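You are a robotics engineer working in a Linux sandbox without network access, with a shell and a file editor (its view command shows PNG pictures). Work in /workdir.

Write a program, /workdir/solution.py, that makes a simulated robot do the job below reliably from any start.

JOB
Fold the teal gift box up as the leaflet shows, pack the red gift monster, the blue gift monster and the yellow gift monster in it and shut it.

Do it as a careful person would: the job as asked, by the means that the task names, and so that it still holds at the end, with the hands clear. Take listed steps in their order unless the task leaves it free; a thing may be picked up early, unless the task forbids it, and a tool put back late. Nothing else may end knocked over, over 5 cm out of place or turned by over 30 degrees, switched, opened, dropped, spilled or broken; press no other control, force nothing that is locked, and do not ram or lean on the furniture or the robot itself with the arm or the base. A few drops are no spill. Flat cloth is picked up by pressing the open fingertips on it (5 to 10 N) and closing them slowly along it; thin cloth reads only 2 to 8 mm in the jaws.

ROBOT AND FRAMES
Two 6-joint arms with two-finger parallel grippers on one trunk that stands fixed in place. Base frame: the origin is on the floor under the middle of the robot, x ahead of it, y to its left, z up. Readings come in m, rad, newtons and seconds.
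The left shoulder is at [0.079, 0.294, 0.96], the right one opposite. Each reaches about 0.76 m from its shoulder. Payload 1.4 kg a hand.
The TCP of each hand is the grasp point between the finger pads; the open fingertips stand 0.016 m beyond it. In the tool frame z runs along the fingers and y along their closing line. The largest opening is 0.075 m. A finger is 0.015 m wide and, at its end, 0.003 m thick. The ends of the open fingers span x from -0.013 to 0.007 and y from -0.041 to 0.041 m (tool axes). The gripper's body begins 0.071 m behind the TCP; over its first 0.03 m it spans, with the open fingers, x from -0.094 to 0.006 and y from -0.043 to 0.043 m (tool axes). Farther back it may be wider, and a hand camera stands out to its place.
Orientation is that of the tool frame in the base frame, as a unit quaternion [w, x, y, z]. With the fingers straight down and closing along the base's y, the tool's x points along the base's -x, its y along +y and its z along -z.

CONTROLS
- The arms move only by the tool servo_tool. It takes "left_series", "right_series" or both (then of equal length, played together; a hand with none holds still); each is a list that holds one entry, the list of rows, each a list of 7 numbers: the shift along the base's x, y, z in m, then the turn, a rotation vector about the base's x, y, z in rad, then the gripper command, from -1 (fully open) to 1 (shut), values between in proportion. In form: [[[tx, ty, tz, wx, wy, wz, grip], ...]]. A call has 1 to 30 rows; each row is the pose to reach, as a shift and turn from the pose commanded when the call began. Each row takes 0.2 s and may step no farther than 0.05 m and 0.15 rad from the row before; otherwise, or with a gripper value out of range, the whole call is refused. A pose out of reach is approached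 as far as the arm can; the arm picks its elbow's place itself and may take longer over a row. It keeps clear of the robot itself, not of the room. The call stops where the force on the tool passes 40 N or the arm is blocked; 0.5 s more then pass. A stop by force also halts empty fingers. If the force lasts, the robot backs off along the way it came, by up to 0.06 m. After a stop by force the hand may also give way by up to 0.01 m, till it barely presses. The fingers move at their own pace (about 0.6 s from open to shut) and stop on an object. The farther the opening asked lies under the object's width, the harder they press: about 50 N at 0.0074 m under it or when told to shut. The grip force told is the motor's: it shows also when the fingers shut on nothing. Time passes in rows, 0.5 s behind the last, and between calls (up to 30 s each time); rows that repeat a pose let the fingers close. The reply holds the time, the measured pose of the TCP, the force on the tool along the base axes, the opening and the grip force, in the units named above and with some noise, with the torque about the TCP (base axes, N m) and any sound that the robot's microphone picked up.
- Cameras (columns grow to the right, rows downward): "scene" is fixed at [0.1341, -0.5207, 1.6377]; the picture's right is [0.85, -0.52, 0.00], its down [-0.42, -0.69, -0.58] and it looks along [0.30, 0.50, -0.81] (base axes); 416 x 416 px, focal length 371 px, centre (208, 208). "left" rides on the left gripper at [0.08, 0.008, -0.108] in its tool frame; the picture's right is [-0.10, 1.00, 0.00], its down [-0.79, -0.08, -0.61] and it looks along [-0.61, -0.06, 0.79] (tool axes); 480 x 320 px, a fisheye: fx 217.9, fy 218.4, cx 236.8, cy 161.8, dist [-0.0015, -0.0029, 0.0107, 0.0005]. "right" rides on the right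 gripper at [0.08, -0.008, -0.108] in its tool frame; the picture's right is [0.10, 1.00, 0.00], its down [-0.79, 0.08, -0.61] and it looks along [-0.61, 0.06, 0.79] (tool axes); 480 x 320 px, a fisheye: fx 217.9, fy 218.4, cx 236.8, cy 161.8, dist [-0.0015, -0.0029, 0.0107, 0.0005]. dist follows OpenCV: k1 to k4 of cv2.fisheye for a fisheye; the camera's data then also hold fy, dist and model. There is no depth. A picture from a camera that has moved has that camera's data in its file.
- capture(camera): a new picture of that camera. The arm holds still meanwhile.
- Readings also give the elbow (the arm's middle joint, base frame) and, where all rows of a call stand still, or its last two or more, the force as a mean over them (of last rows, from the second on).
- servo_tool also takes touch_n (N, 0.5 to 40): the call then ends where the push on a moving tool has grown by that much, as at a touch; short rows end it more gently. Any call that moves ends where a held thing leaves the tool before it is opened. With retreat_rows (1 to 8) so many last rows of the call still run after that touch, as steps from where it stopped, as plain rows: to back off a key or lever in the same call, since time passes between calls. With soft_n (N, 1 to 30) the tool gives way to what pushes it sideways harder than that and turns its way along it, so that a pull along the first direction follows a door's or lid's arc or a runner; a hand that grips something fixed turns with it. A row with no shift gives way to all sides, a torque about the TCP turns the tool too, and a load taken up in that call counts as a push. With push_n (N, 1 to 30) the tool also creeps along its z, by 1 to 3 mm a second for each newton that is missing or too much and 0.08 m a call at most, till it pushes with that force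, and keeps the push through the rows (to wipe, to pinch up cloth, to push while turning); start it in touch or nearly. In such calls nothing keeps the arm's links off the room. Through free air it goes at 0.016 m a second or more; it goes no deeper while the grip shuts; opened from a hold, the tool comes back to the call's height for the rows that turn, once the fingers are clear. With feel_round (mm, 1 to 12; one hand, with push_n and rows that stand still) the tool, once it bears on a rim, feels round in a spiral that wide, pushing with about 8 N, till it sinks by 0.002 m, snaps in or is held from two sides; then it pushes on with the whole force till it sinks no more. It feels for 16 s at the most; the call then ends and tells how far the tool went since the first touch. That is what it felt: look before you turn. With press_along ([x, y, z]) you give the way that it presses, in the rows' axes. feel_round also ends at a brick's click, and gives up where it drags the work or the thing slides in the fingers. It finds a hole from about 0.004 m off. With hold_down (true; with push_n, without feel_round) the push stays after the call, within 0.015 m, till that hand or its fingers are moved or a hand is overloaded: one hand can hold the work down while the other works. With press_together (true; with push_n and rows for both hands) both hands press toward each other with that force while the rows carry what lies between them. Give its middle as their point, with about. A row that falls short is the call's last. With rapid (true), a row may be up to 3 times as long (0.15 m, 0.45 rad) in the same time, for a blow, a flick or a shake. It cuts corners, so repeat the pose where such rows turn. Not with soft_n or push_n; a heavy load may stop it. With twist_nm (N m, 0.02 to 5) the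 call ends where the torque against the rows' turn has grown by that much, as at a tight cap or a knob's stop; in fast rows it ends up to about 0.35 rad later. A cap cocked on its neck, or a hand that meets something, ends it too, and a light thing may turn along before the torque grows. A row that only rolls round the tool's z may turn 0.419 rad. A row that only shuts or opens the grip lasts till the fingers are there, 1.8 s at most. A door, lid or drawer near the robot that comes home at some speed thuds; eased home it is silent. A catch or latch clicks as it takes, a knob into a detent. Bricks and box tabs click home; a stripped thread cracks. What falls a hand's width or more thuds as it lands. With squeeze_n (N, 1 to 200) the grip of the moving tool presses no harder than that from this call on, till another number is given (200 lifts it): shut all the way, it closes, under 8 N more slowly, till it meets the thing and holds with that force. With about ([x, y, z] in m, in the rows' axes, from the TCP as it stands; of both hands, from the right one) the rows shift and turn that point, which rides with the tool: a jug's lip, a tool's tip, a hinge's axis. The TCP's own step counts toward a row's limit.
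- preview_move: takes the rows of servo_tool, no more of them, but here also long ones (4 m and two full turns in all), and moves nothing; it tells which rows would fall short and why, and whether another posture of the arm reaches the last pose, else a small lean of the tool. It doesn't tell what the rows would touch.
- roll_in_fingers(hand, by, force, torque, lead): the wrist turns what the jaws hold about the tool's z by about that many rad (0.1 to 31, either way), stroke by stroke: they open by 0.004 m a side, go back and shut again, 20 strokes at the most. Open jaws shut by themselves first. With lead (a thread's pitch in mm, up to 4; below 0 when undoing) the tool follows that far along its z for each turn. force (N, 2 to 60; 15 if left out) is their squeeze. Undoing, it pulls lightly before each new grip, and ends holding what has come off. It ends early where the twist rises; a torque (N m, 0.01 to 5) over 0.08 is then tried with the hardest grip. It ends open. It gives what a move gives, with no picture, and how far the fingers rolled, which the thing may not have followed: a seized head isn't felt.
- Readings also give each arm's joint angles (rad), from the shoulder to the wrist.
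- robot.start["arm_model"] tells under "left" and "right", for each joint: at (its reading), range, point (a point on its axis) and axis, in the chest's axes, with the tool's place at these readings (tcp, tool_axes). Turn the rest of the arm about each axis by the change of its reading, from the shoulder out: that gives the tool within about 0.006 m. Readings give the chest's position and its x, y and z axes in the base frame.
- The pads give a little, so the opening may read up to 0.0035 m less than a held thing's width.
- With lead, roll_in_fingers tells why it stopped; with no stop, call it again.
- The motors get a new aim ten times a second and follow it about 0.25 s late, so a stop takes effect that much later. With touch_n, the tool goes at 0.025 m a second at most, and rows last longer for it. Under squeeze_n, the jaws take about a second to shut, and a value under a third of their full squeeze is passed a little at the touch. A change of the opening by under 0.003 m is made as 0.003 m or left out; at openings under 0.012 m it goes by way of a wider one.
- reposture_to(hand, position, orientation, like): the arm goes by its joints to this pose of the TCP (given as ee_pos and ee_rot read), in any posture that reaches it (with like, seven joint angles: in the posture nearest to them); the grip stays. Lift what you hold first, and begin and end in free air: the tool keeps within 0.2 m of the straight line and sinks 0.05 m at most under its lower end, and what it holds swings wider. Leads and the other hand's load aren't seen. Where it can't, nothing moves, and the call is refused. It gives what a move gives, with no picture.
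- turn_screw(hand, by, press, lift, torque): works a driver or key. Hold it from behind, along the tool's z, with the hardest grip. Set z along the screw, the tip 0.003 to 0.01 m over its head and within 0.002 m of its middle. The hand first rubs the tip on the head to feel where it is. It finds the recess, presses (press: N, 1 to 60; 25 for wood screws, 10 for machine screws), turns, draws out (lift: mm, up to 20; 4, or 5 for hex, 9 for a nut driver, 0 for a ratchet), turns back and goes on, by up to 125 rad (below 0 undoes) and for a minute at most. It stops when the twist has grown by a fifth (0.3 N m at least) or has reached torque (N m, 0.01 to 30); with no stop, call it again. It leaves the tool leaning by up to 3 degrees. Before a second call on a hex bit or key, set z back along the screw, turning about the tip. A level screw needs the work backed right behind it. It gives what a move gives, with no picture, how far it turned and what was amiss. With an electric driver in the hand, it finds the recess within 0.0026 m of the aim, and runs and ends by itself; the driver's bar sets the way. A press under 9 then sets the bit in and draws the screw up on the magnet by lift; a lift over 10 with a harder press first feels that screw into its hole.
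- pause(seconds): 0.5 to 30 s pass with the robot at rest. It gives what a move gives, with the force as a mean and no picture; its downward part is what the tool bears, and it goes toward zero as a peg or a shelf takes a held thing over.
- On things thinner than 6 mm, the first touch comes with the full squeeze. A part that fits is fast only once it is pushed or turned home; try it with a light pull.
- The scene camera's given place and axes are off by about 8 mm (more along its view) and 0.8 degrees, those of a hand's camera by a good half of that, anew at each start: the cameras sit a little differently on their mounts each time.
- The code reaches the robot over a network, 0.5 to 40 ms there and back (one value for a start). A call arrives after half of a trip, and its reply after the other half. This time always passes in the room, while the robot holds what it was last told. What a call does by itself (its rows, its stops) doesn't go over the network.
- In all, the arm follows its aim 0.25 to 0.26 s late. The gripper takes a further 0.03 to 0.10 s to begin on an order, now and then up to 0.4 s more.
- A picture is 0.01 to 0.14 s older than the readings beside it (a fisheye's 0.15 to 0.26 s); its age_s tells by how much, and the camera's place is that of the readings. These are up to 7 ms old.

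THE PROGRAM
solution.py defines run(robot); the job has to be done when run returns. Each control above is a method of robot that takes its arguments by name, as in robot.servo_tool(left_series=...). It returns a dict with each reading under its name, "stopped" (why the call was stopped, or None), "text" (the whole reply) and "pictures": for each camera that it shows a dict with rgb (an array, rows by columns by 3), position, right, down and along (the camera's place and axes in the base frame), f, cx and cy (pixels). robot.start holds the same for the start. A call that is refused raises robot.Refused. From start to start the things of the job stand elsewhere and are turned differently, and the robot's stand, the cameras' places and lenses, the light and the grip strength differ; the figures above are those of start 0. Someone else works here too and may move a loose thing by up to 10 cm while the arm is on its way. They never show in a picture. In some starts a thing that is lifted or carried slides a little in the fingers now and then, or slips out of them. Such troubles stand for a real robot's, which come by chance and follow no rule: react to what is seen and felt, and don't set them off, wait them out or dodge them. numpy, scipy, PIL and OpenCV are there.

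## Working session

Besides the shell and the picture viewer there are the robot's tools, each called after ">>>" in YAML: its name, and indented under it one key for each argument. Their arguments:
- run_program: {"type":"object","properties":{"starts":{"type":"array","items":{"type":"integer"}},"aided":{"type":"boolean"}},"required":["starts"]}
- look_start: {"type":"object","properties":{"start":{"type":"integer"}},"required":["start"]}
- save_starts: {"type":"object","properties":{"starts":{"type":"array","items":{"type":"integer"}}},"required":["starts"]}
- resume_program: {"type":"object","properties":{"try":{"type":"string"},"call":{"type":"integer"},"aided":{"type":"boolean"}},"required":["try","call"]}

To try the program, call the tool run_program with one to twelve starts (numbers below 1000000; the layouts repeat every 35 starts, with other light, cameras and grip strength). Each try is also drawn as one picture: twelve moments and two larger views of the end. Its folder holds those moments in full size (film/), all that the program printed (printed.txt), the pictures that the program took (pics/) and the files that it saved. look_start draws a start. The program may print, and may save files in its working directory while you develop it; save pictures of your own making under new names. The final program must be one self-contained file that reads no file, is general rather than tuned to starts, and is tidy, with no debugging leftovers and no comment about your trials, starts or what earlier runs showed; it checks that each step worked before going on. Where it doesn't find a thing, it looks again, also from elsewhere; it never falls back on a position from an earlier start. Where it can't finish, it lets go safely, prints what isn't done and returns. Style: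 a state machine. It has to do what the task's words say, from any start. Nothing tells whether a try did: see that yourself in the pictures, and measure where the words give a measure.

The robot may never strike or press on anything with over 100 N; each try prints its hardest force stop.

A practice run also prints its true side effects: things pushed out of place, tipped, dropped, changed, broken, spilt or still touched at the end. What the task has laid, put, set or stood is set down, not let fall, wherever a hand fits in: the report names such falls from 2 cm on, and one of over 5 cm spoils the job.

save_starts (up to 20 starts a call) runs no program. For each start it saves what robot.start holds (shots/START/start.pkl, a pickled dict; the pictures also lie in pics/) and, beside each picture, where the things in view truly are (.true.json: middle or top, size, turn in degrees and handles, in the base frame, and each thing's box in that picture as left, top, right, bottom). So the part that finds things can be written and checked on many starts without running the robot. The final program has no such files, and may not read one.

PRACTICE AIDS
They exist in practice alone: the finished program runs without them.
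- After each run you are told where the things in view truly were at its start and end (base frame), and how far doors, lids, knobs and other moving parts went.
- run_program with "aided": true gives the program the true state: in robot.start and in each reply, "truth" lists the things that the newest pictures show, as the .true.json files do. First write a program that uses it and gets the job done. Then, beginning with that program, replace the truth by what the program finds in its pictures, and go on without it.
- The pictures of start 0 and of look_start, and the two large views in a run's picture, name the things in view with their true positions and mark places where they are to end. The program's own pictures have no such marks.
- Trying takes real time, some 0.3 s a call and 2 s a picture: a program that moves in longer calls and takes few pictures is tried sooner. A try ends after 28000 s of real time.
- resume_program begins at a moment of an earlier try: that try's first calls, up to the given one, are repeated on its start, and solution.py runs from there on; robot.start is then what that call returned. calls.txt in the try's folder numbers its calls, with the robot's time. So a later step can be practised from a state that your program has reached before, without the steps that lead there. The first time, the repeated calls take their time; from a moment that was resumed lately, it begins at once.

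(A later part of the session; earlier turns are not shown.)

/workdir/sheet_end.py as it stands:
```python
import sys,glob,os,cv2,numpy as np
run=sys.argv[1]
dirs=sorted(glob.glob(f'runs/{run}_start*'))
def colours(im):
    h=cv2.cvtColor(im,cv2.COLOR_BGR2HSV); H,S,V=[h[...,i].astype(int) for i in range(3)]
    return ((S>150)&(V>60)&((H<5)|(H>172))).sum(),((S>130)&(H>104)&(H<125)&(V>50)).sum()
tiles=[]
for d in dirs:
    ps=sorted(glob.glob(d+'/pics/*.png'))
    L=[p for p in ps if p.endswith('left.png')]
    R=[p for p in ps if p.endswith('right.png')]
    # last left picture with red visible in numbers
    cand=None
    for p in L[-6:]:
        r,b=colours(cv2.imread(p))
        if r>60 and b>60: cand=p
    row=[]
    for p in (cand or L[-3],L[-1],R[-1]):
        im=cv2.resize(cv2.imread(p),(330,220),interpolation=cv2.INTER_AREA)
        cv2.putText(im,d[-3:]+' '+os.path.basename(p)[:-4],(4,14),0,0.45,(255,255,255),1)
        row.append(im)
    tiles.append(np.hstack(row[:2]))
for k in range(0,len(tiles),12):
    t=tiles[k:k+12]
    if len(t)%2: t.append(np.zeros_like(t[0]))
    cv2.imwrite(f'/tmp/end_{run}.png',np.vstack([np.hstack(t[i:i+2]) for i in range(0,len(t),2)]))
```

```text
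truly, at the start (base frame, m): teal gift box middle [0.507, 0.162, 0.741], turned 2.0 degrees; gift monster middle [0.514, -0.096, 0.76], turned 177.0 degrees; teal gift box inside top [0.507, 0.163, 0.743], turned 2.0 degrees; gift monster middle [0.509, -0.177, 0.759], turned 177.0 degrees; gift monster middle [0.505, -0.257, 0.76], turned 177.0 degrees; teal gift box left front ear middle [0.397, 0.058, 0.741], turned to -0.0 degrees (shut 90.0, open 0.0); teal gift box left side middle [0.393, 0.158, 0.741], turned to 0.0 degrees (shut 90.0, open 0.0); teal gift box left back ear middle [0.39, 0.256, 0.741], turned to 0.0 degrees (shut 90.0, open 0.0); teal gift box front wall middle [0.51, 0.063, 0.741], turned to -0.0 degrees (shut 90.0, open 0.0); teal gift box wall top middle [0.511, 0.035, 0.741], turned to -0.0 degrees (shut 90.0, open 0.0); teal gift box inner wall middle [0.512, 0.008, 0.741], turned to -0.0 degrees (shut 90.0, open 0.0); teal gift box back wall middle [0.503, 0.26, 0.741], turned to -0.0 degrees (shut 90.0, open 0.0); gift tray middle [0.51, -0.176, 0.745], turned 177.0 degrees; teal gift box left lid wing middle [0.397, 0.353, 0.741], turned to 0.0 degrees (shut 90.0, open 0.0); teal gift box right front ear middle [0.624, 0.066, 0.741], turned to -0.0 degrees (shut 90.0, open 0.0); teal gift box right side middle [0.62, 0.166, 0.741], turned to 0.0 degrees (shut 90.0, open 0.0)
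truly, at the end (base frame, m): teal gift box wall top middle [0.447, -0.028, 0.791], turned to 83.7 degrees (shut 90.0, open 0.0); teal gift box front wall middle [0.447, -0.032, 0.766], turned to 89.5 degrees (shut 90.0, open 0.0); teal gift box inner wall middle [0.447, -0.025, 0.767], turned to 95.5 degrees (shut 90.0, open 0.0); teal gift box back wall middle [0.453, 0.118, 0.766], turned to 87.6 degrees (shut 90.0, open 0.0); teal gift box lid middle [0.45, 0.05, 0.787], turned to 95.1 degrees (shut 90.0, open 0.0); teal gift box left side middle [0.361, 0.046, 0.766], turned to 91.3 degrees (shut 90.0, open 0.0); teal gift box left lid wing middle [0.367, 0.051, 0.768], turned to 93.7 degrees (shut 90.0, open 0.0); gift tray middle [0.51, -0.176, 0.745], turned 177.0 degrees; teal gift box right side middle [0.539, 0.039, 0.766], turned to 90.4 degrees (shut 90.0, open 0.0)
truly, parts that move: teal gift box left front ear turns from 90 (shut) to 0 (open) degrees: -0 at the start, -78.2 to 172 on the way, 89.6 at the end; teal gift box left side turns from 90 (shut) to 0 (open) degrees: 0 at the start, -2.9 to 160.8 on the way, 91.3 at the end; teal gift box left back ear turns from 90 (shut) to 0 (open) degrees: 0 at the start, -78.2 to 172 on the way, 89.5 at the end; teal gift box front wall turns from 90 (shut) to 0 (open) degrees: -0 at the start, -0 to 91.1 on the way, 89.5 at the end; teal gift box wall top turns from 90 (shut) to 0 (open) degrees: -0 at the start, -0 to 96.3 on the way, 83.7 at the end; teal gift box inner wall turns from 90 (shut) to 0 (open) degrees: -0 at the start, -0 to 109.7 on the way, 95.5 at the end; teal gift box back wall turns from 90 (shut) to 0 (open) degrees: -0 at the start, -1.7 to 90.5 on the way, 87.6 at the end; teal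 gift box left lid wing turns from 90 (shut) to 0 (open) degrees: 0 at the start, 0 to 172 on the way, 93.7 at the end

start 149: the program ran to its end; ended at 740 s after 453 calls; force stops 0; side effects: none; picture: runs/107_start149/film.png
truly, at the start (base frame, m): teal gift box middle [0.388, 0.173, 0.741], turned -97.0 degrees; gift monster middle [0.296, -0.203, 0.76], turned 25.0 degrees; teal gift box inside top [0.39, 0.173, 0.743], turned -97.0 degrees; gift monster middle [0.261, -0.129, 0.759], turned 25.0 degrees; gift monster middle [0.226, -0.057, 0.76], turned 25.0 degrees; teal gift box front wall middle [0.29, 0.185, 0.741], turned to -0.0 degrees (shut 90.0, open 0.0); gift tray middle [0.261, -0.13, 0.745], turned 25.0 degrees; teal gift box wall top middle [0.262, 0.188, 0.741], turned to -0.0 degrees (shut 90.0, open 0.0); teal gift box left side middle [0.402, 0.286, 0.741], turned to 0.0 degrees (shut 90.0, open 0.0); teal gift box left front ear middle [0.302, 0.298, 0.741], turned to -0.0 degrees (shut 90.0, open 0.0); teal gift box inner wall middle [0.235, 0.191, 0.741], turned to 0.0 degrees (shut 90.0, open 0.0); teal gift box right side middle [0.375, 0.06, 0.741], turned to 0.0 degrees (shut 90.0, open 0.0); teal gift box right front ear middle [0.275, 0.072, 0.741], turned to -0.0 degrees (shut 90.0, open 0.0); teal gift box back wall middle [0.486, 0.161, 0.741], turned to -0.0 degrees (shut 90.0, open 0.0); teal gift box left back ear middle [0.499, 0.274, 0.741], turned to 0.0 degrees (shut 90.0, open 0.0); teal gift box right back ear middle [0.472, 0.049, 0.741], turned to 0.0 degrees (shut 90.0, open 0.0)
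truly, at the end (base frame, m): teal gift box wall top middle [0.422, -0.02, 0.791], turned to 83.5 degrees (shut 90.0, open 0.0); teal gift box front wall middle [0.422, -0.023, 0.766], turned to 89.5 degrees (shut 90.0, open 0.0); teal gift box inner wall middle [0.422, -0.016, 0.767], turned to 95.7 degrees (shut 90.0, open 0.0); teal gift box back wall middle [0.428, 0.126, 0.766], turned to 87.6 degrees (shut 90.0, open 0.0); teal gift box lid middle [0.425, 0.058, 0.787], turned to 95.1 degrees (shut 90.0, open 0.0); teal gift box left lid wing middle [0.342, 0.06, 0.768], turned to 93.5 degrees (shut 90.0, open 0.0); teal gift box left side middle [0.337, 0.055, 0.766], turned to 91.2 degrees (shut 90.0, open 0.0); gift tray middle [0.261, -0.13, 0.745], turned 25.0 degrees; teal gift box right side middle [0.513, 0.047, 0.766], turned to 91.2 degrees (shut 90.0, open 0.0); gift box leaflet middle [0.804, 0.181, 0.873], turned -86.0 degrees; orange jumper middle [0.563, -0.437, 0.769], its own corners (two of the hem, then the upper outer ends) [[0.669, -0.444, 0.744], [0.465, -0.507, 0.743], [0.509, -0.448, 0.743], [0.56, -0.386, 0.743]], the middle of its top edge [0.594, -0.491, 0.741], 17% lying open
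truly, parts that move: teal gift box front wall turns from 90 (shut) to 0 (open) degrees: -0 at the start, -0 to 90.6 on the way, 89.5 at the end; teal gift box wall top turns from 90 (shut) to 0 (open) degrees: -0 at the start, -0 to 97.8 on the way, 83.5 at the end; teal gift box left side turns from 90 (shut) to 0 (open) degrees: 0 at the start, 0 to 161.3 on the way, 91.2 at the end; teal gift box left front ear turns from 90 (shut) to 0 (open) degrees: -0 at the start, -78.9 to 172 on the way, 89.6 at the end; teal gift box inner wall turns from 90 (shut) to 0 (open) degrees: 0 at the start, 0 to 110.3 on the way, 95.7 at the end; teal gift box right side turns from 90 (shut) to 0 (open) degrees: 0 at the start, -0.1 to 160.9 on the way, 91.2 at the end; teal gift box right front ear turns from 90 (shut) to 0 (open) degrees: -0 at the start, -78.5 to 172 on the way, 89.6 at the end; teal gift box back wall turns from 90 (shut) to 0 (open) degrees: -0 at the start, -1.8 to 90.6 on the way, 87.6 at the end

start 152: the program ran to its end; ended at 720 s after 438 calls; force stops 0; side effects: none; picture: runs/107_start152/film.png
truly, at the start (base frame, m): teal gift box middle [0.449, 0.198, 0.741], turned -65.0 degrees; gift monster middle [0.576, -0.101, 0.76], turned 97.0 degrees; teal gift box inside top [0.451, 0.199, 0.743], turned -65.0 degrees; gift monster middle [0.495, -0.111, 0.759], turned 97.0 degrees; gift monster middle [0.416, -0.121, 0.76], turned 97.0 degrees; teal gift box inner wall middle [0.31, 0.133, 0.741], turned to -0.0 degrees (shut 90.0, open 0.0); teal gift box wall top middle [0.334, 0.144, 0.741], turned to -0.0 degrees (shut 90.0, open 0.0); teal gift box front wall middle [0.36, 0.156, 0.741], turned to -0.0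 degrees (shut 90.0, open 0.0); teal gift box left front ear middle [0.31, 0.259, 0.741], turned to -0.0 degrees (shut 90.0, open 0.0); teal gift box right front ear middle [0.407, 0.053, 0.741], turned to -0.0 degrees (shut 90.0, open 0.0); teal gift box left side middle [0.401, 0.301, 0.741], turned to 0.0 degrees (shut 90.0, open 0.0); teal gift box right side middle [0.498, 0.096, 0.741], turned to 0.0 degrees (shut 90.0, open 0.0); teal gift box back wall middle [0.538, 0.241, 0.741], turned to -0.0 degrees (shut 90.0, open 0.0); teal gift box left back ear middle [0.489, 0.343, 0.741], turned to 0.0 degrees (shut 90.0, open 0.0); teal gift box right back ear middle [0.586, 0.138, 0.741], turned to 0.0 degrees (shut 90.0, open 0.0); gift tray middle [0.496, -0.111, 0.745], turned 97.0 degrees
truly, at the end (base frame, m): teal gift box wall top middle [0.417, -0.028, 0.791], turned to 85.4 degrees (shut 90.0, open 0.0); teal gift box front wall middle [0.417, -0.031, 0.766], turned to 89.4 degrees (shut 90.0, open 0.0); teal gift box inner wall middle [0.417, -0.024, 0.767], turned to 93.8 degrees (shut 90.0, open 0.0); teal gift box back wall middle [0.423, 0.118, 0.766], turned to 87.6 degrees (shut 90.0, open 0.0); teal gift box lid middle [0.42, 0.05, 0.787], turned to 95.1 degrees (shut 90.0, open 0.0); teal gift box left side middle [0.331, 0.047, 0.766], turned to 91.0 degrees (shut 90.0, open 0.0); teal gift box left lid wing middle [0.337, 0.052, 0.768], turned to 93.7 degrees (shut 90.0, open 0.0); gift tray middle [0.496, -0.111, 0.745], turned 97.0 degrees; teal gift box right side middle [0.509, 0.039, 0.766], turned to 90.5 degrees (shut 90.0, open 0.0)
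truly, parts that move: teal gift box inner wall turns from 90 (shut) to 0 (open) degrees: -0 at the start, -0 to 110.3 on the way, 93.8 at the end; teal gift box wall top turns from 90 (shut) to 0 (open) degrees: -0 at the start, -0 to 98.2 on the way, 85.4 at the end; teal gift box front wall turns from 90 (shut) to 0 (open) degrees: -0 at the start, -0 to 90.7 on the way, 89.4 at the end; teal gift box left front ear turns from 90 (shut) to 0 (open) degrees: -0 at the start, -78.8 to 172 on the way, 89.6 at the end; teal gift box right front ear turns from 90 (shut) to 0 (open) degrees: -0 at the start, -74.7 to 172 on the way, 89.6 at the end; teal gift box left side turns from 90 (shut) to 0 (open) degrees: 0 at the start, -2.9 to 161.1 on the way, 91 at the end; teal gift box right side turns from 90 (shut) to 0 (open) degrees: 0 at the start, -0.1 to 159.8 on the way, 90.5 at the end; teal gift box back wall turns from 90 (shut) to 0 (open) degrees: -0 at the start, -1.9 to 90.5 on the way, 87.6 at the end

start 157: the program ran to its end; ended at 665 s after 410 calls; force stops 0; side effects: none; picture: runs/107_start157/film.png
truly, at the start (base frame, m): teal gift box middle [0.428, 0.101, 0.741], turned -87.0 degrees; gift monster middle [0.471, -0.133, 0.76], turned -122.0 degrees; teal gift box inside top [0.43, 0.101, 0.743], turned -87.0 degrees; gift monster middle [0.54, -0.176, 0.759], turned -122.0 degrees; gift monster middle [0.608, -0.218, 0.76], turned -122.0 degrees; teal gift box front wall middle [0.33, 0.095, 0.741], turned to -0.0 degrees (shut 90.0, open 0.0); teal gift box wall top middle [0.302, 0.094, 0.741], turned to -0.0 degrees (shut 90.0, open 0.0); teal gift box inner wall middle [0.275, 0.092, 0.741], turned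 to -0.0 degrees (shut 90.0, open 0.0); teal gift box right front ear middle [0.335, -0.018, 0.741], turned to -0.0 degrees (shut 90.0, open 0.0); teal gift box left front ear middle [0.322, 0.209, 0.741], turned to -0.0 degrees (shut 90.0, open 0.0); teal gift box right side middle [0.435, -0.012, 0.741], turned to 0.0 degrees (shut 90.0, open 0.0); teal gift box left side middle [0.422, 0.215, 0.741], turned to 0.0 degrees (shut 90.0, open 0.0); teal gift box back wall middle [0.527, 0.107, 0.741], turned to -0.0 degrees (shut 90.0, open 0.0); teal gift box right back ear middle [0.533, -0.006, 0.741], turned to 0.0 degrees (shut 90.0, open 0.0); teal gift box left back ear middle [0.52, 0.22, 0.741], turned to 0.0 degrees (shut 90.0, open 0.0); teal gift box lid middle [0.62, 0.112, 0.741], turned to -0.0 degrees (shut 90.0, open 0.0)
truly, at the end (base frame, m): teal gift box wall top middle [0.422, -0.027, 0.791], turned to 85.6 degrees (shut 90.0, open 0.0); teal gift box front wall middle [0.422, -0.03, 0.766], turned to 89.4 degrees (shut 90.0, open 0.0); teal gift box inner wall middle [0.422, -0.023, 0.767], turned to 93.5 degrees (shut 90.0, open 0.0); teal gift box back wall middle [0.425, 0.119, 0.766], turned to 87.6 degrees (shut 90.0, open 0.0); teal gift box lid middle [0.424, 0.051, 0.787], turned to 95.1 degrees (shut 90.0, open 0.0); teal gift box left side middle [0.335, 0.046, 0.766], turned to 90.5 degrees (shut 90.0, open 0.0); teal gift box left lid wing middle [0.341, 0.051, 0.769], turned to 94.3 degrees (shut 90.0, open 0.0); teal gift box right side middle [0.512, 0.043, 0.766], turned to 91.3 degrees (shut 90.0, open 0.0); gift tray middle [0.54, -0.176, 0.745], turned -122.0 degrees
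truly, parts that move: teal gift box front wall turns from 90 (shut) to 0 (open) degrees: -0 at the start, -0 to 90.6 on the way, 89.4 at the end; teal gift box wall top turns from 90 (shut) to 0 (open) degrees: -0 at the start, -0 to 98.6 on the way, 85.6 at the end; teal gift box inner wall turns from 90 (shut) to 0 (open) degrees: -0 at the start, -0 to 109.4 on the way, 93.5 at the end; teal gift box right front ear turns from 90 (shut) to 0 (open) degrees: -0 at the start, -76.4 to 172 on the way, 89.6 at the end; teal gift box left front ear turns from 90 (shut) to 0 (open) degrees: -0 at the start, -78.5 to 172.1 on the way, 89.6 at the end; teal gift box right side turns from 90 (shut) to 0 (open) degrees: 0 at the start, -0.1 to 160.3 on the way, 91.3 at the end; teal gift box left side turns from 90 (shut) to 0 (open) degrees: 0 at the start, -2.8 to 160.9 on the way, 90.5 at the end; teal gift box back wall turns from 90 (shut) to 0 (open) degrees: -0 at the start, -1.9 to 90.5 on the way, 87.6 at the end

start 166: the program ran to its end; ended at 1029 s after 625 calls; force stops 1, the hardest at 40 N; side effects: none; picture: runs/107_start166/film.png
truly, at the start (base frame, m): teal gift box middle [0.387, 0.177, 0.741], turned 72.0 degrees; gift monster middle [0.319, -0.275, 0.76], turned 27.0 degrees; teal gift box inside top [0.386, 0.177, 0.743], turned 72.0 degrees; gift monster middle [0.283, -0.203, 0.759], turned 27.0 degrees; gift monster middle [0.246, -0.132, 0.76], turned 27.0 degrees; teal gift box left back ear middle [0.258, 0.1, 0.741], turned to 0.0 degrees (shut 90.0, open 0.0); teal gift box left side middle [0.351, 0.069, 0.741], turned to 0.0 degrees (shut 90.0, open 0.0); teal gift box left lid wing middle [0.169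, 0.141, 0.741], turned to 0.0 degrees (shut 90.0, open 0.0); teal gift box back wall middle [0.294, 0.208, 0.741], turned to -0.0 degrees (shut 90.0, open 0.0); gift tray middle [0.283, -0.204, 0.745], turned 27.0 degrees; teal gift box left front ear middle [0.446, 0.037, 0.741], turned to -0.0 degrees (shut 90.0, open 0.0); teal gift box lid middle [0.205, 0.238, 0.741], turned to -0.0 degrees (shut 90.0, open 0.0); teal gift box front wall middle [0.481, 0.145, 0.741], turned to -0.0 degrees (shut 90.0, open 0.0); teal gift box lid flap middle [0.121, 0.266, 0.741], turned to -0.0 degrees (shut 90.0, open 0.0); teal gift box wall top middle [0.507, 0.137, 0.741], turned to -0.0 degrees (shut 90.0, open 0.0); teal gift box right back ear middle [0.33, 0.315, 0.741], turned to 0.0 degrees (shut 90.0, open 0.0)
truly, at the end (base frame, m): teal gift box wall top middle [0.42, -0.029, 0.791], turned to 82.0 degrees (shut 90.0, open 0.0); teal gift box back wall middle [0.42, 0.117, 0.766], turned to 87.6 degrees (shut 90.0, open 0.0); teal gift box front wall middle [0.42, -0.032, 0.766], turned to 89.5 degrees (shut 90.0, open 0.0); teal gift box inner wall middle [0.42, -0.025, 0.767], turned to 97.1 degrees (shut 90.0, open 0.0); teal gift box lid middle [0.42, 0.049, 0.787], turned to 95.1 degrees (shut 90.0, open 0.0); teal gift box left side middle [0.332, 0.042, 0.766], turned to 91.1 degrees (shut 90.0, open 0.0); teal gift box left lid wing middle [0.336, 0.047, 0.768], turned to 91.1 degrees (shut 90.0, open 0.0); gift tray middle [0.283, -0.204, 0.745], turned 27.0 degrees; teal gift box right side middle [0.509, 0.042, 0.766], turned to 89.9 degrees (shut 90.0, open 0.0); gift box leaflet middle [0.784, 0.168, 0.873], turned -93.0 degrees
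truly, parts that move: teal gift box left back ear turns from 90 (shut) to 0 (open) degrees: 0 at the start, -78.9 to 172.1 on the way, 89.5 at the end; teal gift box left side turns from 90 (shut) to 0 (open) degrees: 0 at the start, -2.9 to 161.4 on the way, 91.1 at the end; teal gift box left lid wing turns from 90 (shut) to 0 (open) degrees: 0 at the start, 0 to 172 on the way, 91.1 at the end; teal gift box back wall turns from 90 (shut) to 0 (open) degrees: -0 at the start, -1.8 to 90.5 on the way, 87.6 at the end; teal gift box left front ear turns from 90 (shut) to 0 (open) degrees: -0 at the start, -78.9 to 172 on the way, 89.6 at the end; teal gift box lid turns from 90 (shut) to 0 (open) degrees: -0 at the start, -1.4 to 95.1 on the way, 95.1 at the end; teal gift box front wall turns from 90 (shut) to 0 (open) degrees: -0 at the start, -0.5 to 90.7 on the way, 89.5 at the end; teal gift box lid flap turns from 90 (shut) to 0 (open) degrees: -0 at the start, -0.2 to 120.5 on the way, 84.6 at the end
The step 'fold_ear right back' was broken off: the move was cut short (stopped in row 6 (right hand): the force on the tool passed its limit at 40 N (the readings are from after the stop); the commanded pose is now the measured one)
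The step 'front_wall' was broken off: the move was cut short (right hand out of reach, approached as far as the arm can: row 1 (row 1: the arm is stretched; short by 0.029 m and 0.07 rad))
The step 'front_wall' was broken off: the move was cut short (right hand out of reach, approached as far as the arm can: row 1 (row 1: the arm is stretched; short by 0.035 m and 0.087 rad))
The step 'front_wall' was broken off: the move was cut short (right hand out of reach, approached as far as the arm can: row 1 (row 1: the arm is stretched; short by 0.039 m and 0.105 rad))
The step 'pack yellow' was broken off: the yellow monster is not where it was

start 168: the program ran to its end; ended at 845 s after 491 calls; force stops 1, the hardest at 40 N; side effects: none; picture: runs/107_start168/film.png
truly, at the start (base frame, m): teal gift box middle [0.335, 0.264, 0.741], turned -22.0 degrees; gift monster middle [0.47, -0.03, 0.76], turned 161.0 degrees; teal gift box inside top [0.336, 0.265, 0.743], turned -22.0 degrees; gift monster middle [0.443, -0.106, 0.759], turned 161.0 degrees; gift monster middle [0.417, -0.182, 0.76], turned 161.0 degrees; teal gift box front wall middle [0.299, 0.172, 0.741], turned to -0.0 degrees (shut 90.0, open 0.0); teal gift box wall top middle [0.289, 0.146, 0.741], turned to -0.0 degrees (shut 90.0, open 0.0); teal gift box right front ear middle [0.404, 0.129, 0.741], turned to -0.0 degrees (shut 90.0, open 0.0); teal gift box right side middle [0.441, 0.222, 0.741], turned to 0.0 degrees (shut 90.0, open 0.0); teal gift box inner wall middle [0.279, 0.12, 0.741], turned to -0.0 degrees (shut 90.0, open 0.0); teal gift box left front ear middle [0.193, 0.213, 0.741], turned to -0.0 degrees (shut 90.0, open 0.0); teal gift box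 left side middle [0.23, 0.305, 0.741], turned to 0.0 degrees (shut 90.0, open 0.0); teal gift box back wall middle [0.372, 0.355, 0.741], turned to -0.0 degrees (shut 90.0, open 0.0); teal gift box right back ear middle [0.477, 0.313, 0.741], turned to 0.0 degrees (shut 90.0, open 0.0); teal gift box left back ear middle [0.266, 0.397, 0.741], turned to 0.0 degrees (shut 90.0, open 0.0); teal gift box lid middle [0.406, 0.442, 0.741], turned to 0.0 degrees (shut 90.0, open 0.0)
truly, at the end (base frame, m): teal gift box middle [0.444, 0.123, 0.741], turned -12.0 degrees; teal gift box wall top middle [0.429, 0.053, 0.791], turned to 84.5 degrees (shut 90.0, open 0.0); teal gift box front wall middle [0.429, 0.05, 0.766], turned to 89.5 degrees (shut 90.0, open 0.0); teal gift box inner wall middle [0.43, 0.057, 0.767], turned to 94.9 degrees (shut 90.0, open 0.0); teal gift box left back ear middle [0.399, 0.205, 0.766], turned to 89.4 degrees (shut 90.0, open 0.0); teal gift box back wall middle [0.46, 0.196, 0.766], turned to 87.6 degrees (shut 90.0, open 0.0); teal gift box lid middle [0.446, 0.13, 0.787], turned to 95.1 degrees (shut 90.0, open 0.0); gift tray middle [0.443, -0.105, 0.745], turned 161.0 degrees; teal gift box left lid wing middle [0.364, 0.145, 0.768], turned to 94.2 degrees (shut 90.0, open 0.0); teal gift box left side middle [0.357, 0.142, 0.766], turned to 89.7 degrees (shut 90.0, open 0.0); teal gift box right side middle [0.531, 0.104, 0.766], turned to 90.1 degrees (shut 90.0, open 0.0); gift box leaflet middle [0.788, 0.159, 0.873], turned -98.0 degrees; orange jumper middle [0.563, -0.387, 0.769], its own corners (two of the hem, then the upper outer ends) [[0.669, -0.394, 0.744], [0.465, -0.457, 0.743], [0.509, -0.398, 0.743], [0.56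, -0.336, 0.743]], the middle of its top edge [0.594, -0.441, 0.741], 17% lying open
truly, parts that move: teal gift box front wall turns from 90 (shut) to 0 (open) degrees: -0 at the start, -0 to 90.7 on the way, 89.5 at the end; teal gift box wall top turns from 90 (shut) to 0 (open) degrees: -0 at the start, -0 to 97.3 on the way, 84.5 at the end; teal gift box right front ear turns from 90 (shut) to 0 (open) degrees: -0 at the start, -76.2 to 172 on the way, 89.6 at the end; teal gift box right side turns from 90 (shut) to 0 (open) degrees: 0 at the start, -0.1 to 160.2 on the way, 90.1 at the end; teal gift box inner wall turns from 90 (shut) to 0 (open) degrees: -0 at the start, -0 to 108.8 on the way, 94.9 at the end; teal gift box left front ear turns from 90 (shut) to 0 (open) degrees: -0 at the start, -78.9 to 172 on the way, 89.6 at the end; teal gift box left side turns from 90 (shut) to 0 (open) degrees: 0 at the start, -1.1 to 161.3 on the way, 89.7 at the end; teal gift box back wall turns from 90 (shut) to 0 (open) degrees: -0 at the start, -1.8 to 90.6 on the way, 87.6 at the end
The step 'press_side left' was broken off: the move was cut short (stopped in row 6 (left hand): the force on the tool passed its limit at 40 N (the readings are from after the stop); the commanded pose is now the measured one)
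```

```bash
cd /workdir; python3 sheet_end.py 107; cat runs/107_*/printed.txt | cut -c1-110; cmp solution.py runs/107_start166/solution.py && echo same
python3 - <<'E'
import cv2,numpy as np,glob,os
ps=sorted(glob.glob('/workdir/runs/107_start172/pics/*.png'))[-20:-4]
ims=[]
for p in ps:
    im=cv2.resize(cv2.imread(p),(360,240),interpolation=cv2.INTER_AREA); cv2.putText(im,os.path.basename(p)[:-4],(4,14),0,0.5,(255,255,255),1); ims.append(im)
cv2.imwrite('/tmp/p172.png',np.vstack([np.hstack(ims[i:i+4]) for i in range(0,16,4)]))
E
```

```text
The step 'fold_ear right back' was broken off: the move was cut short (stopped in row 6 (right hand): the forc
The step 'front_wall' was broken off: the move was cut short (right hand out of reach, approached as far as th
The step 'front_wall' was broken off: the move was cut short (right hand out of reach, approached as far as th
The step 'front_wall' was broken off: the move was cut short (right hand out of reach, approached as far as th
The step 'pack yellow' was broken off: the yellow monster is not where it was
The step 'press_side left' was broken off: the move was cut short (stopped in row 6 (left hand): the force on 
The step 'pack yellow' was broken off: the yellow monster is not in the hand
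The step 'fold_ear right back' was broken off: the move was cut short (stopped in row 5 (right hand): the forc
same
```

View /tmp/end_107.png

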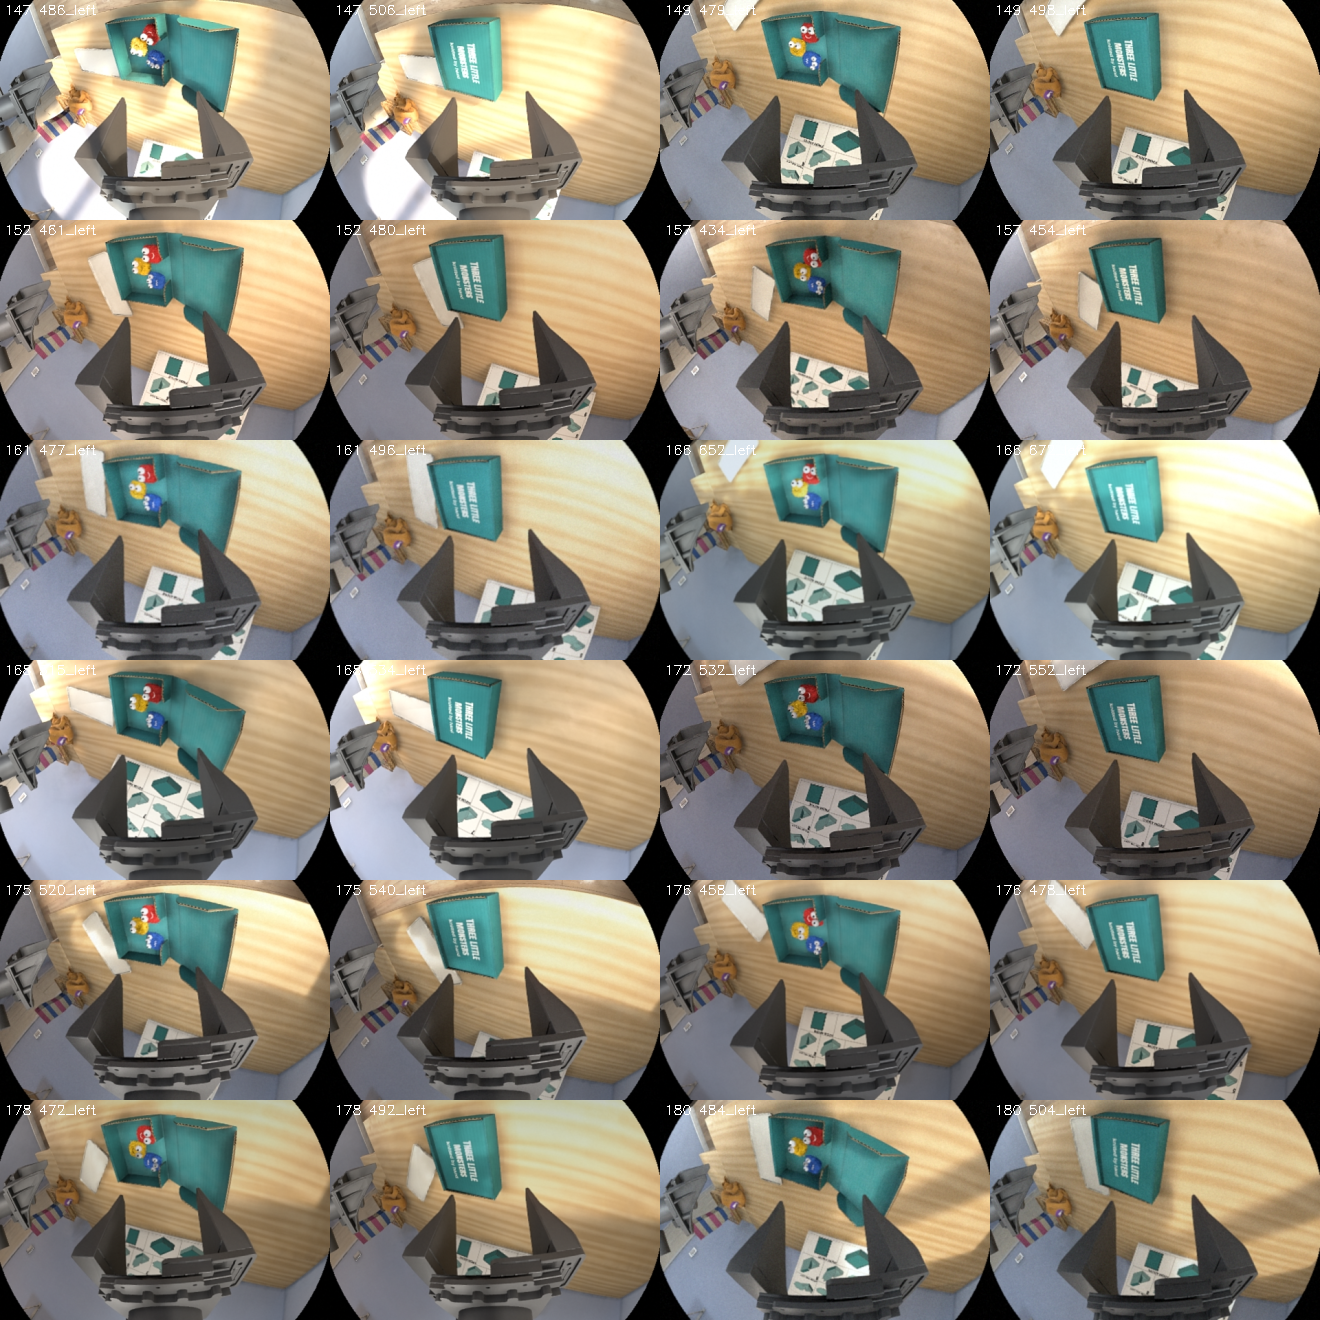

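View /tmp/p172.png

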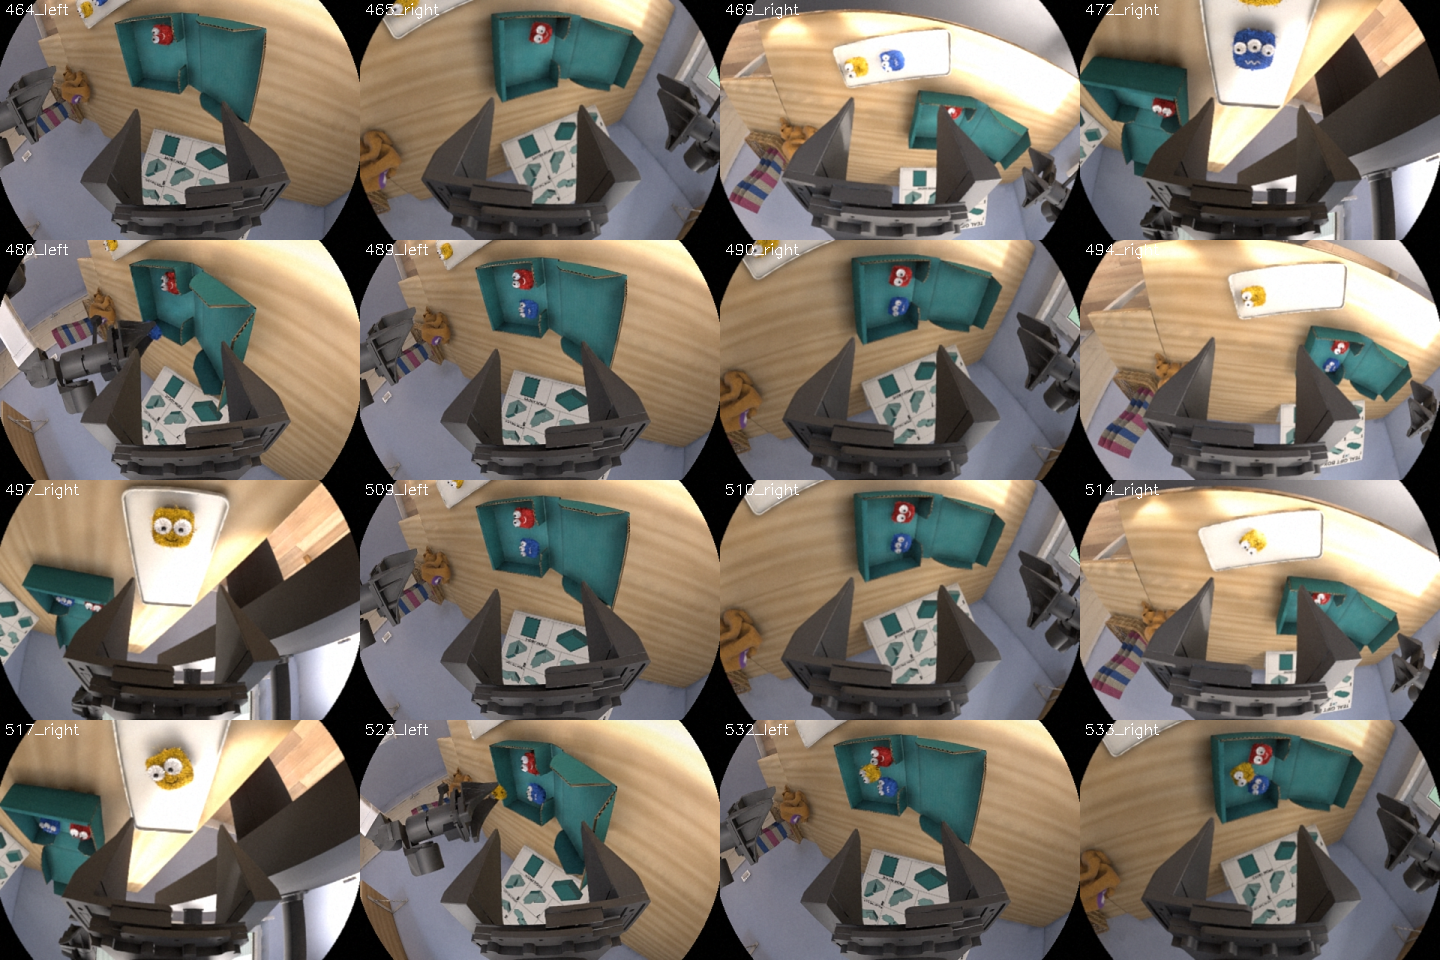

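View /workdir/runs/107_start166/film.png

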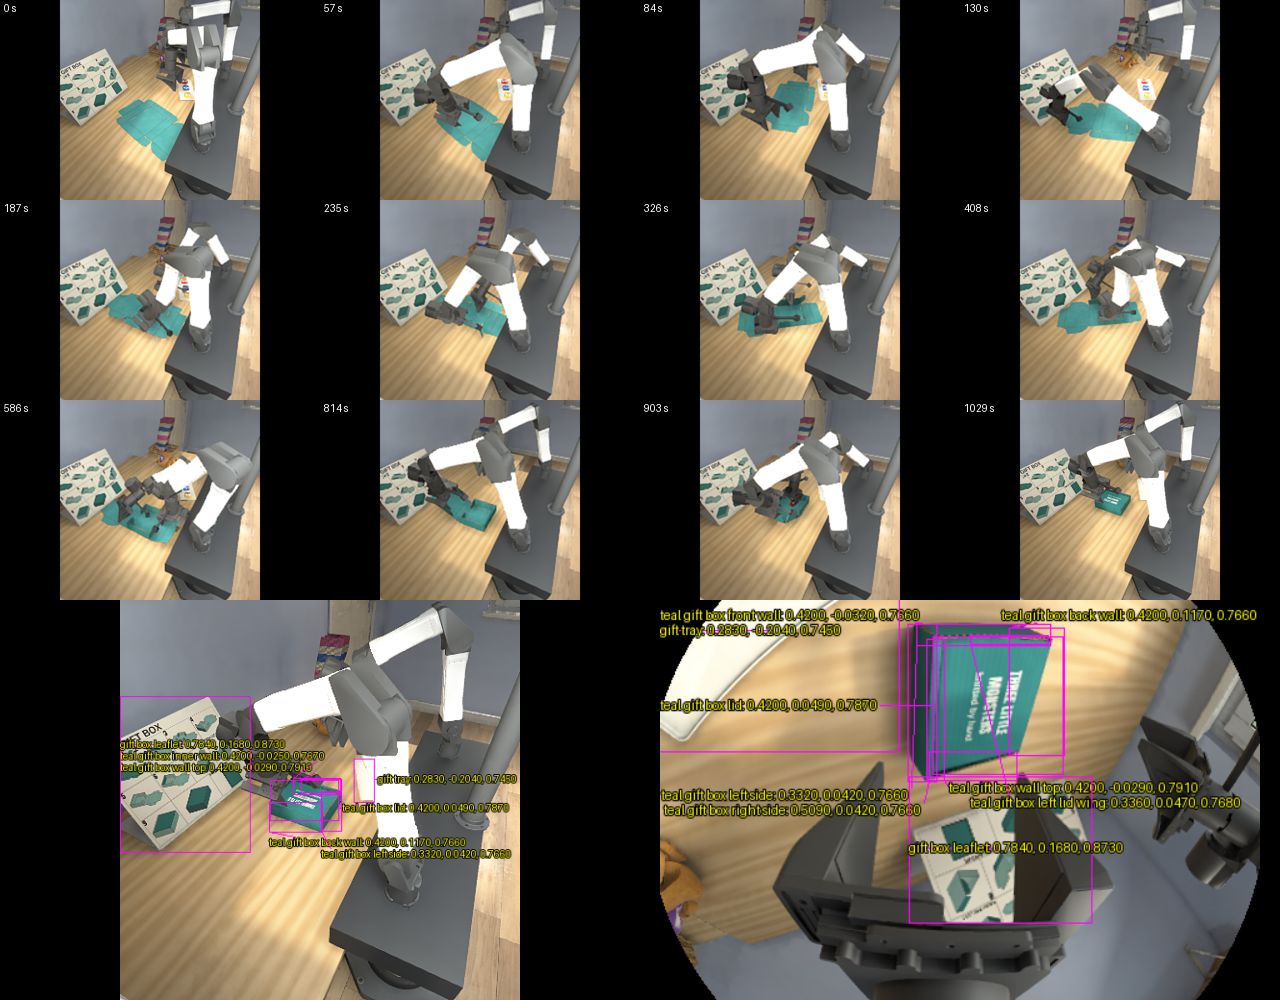

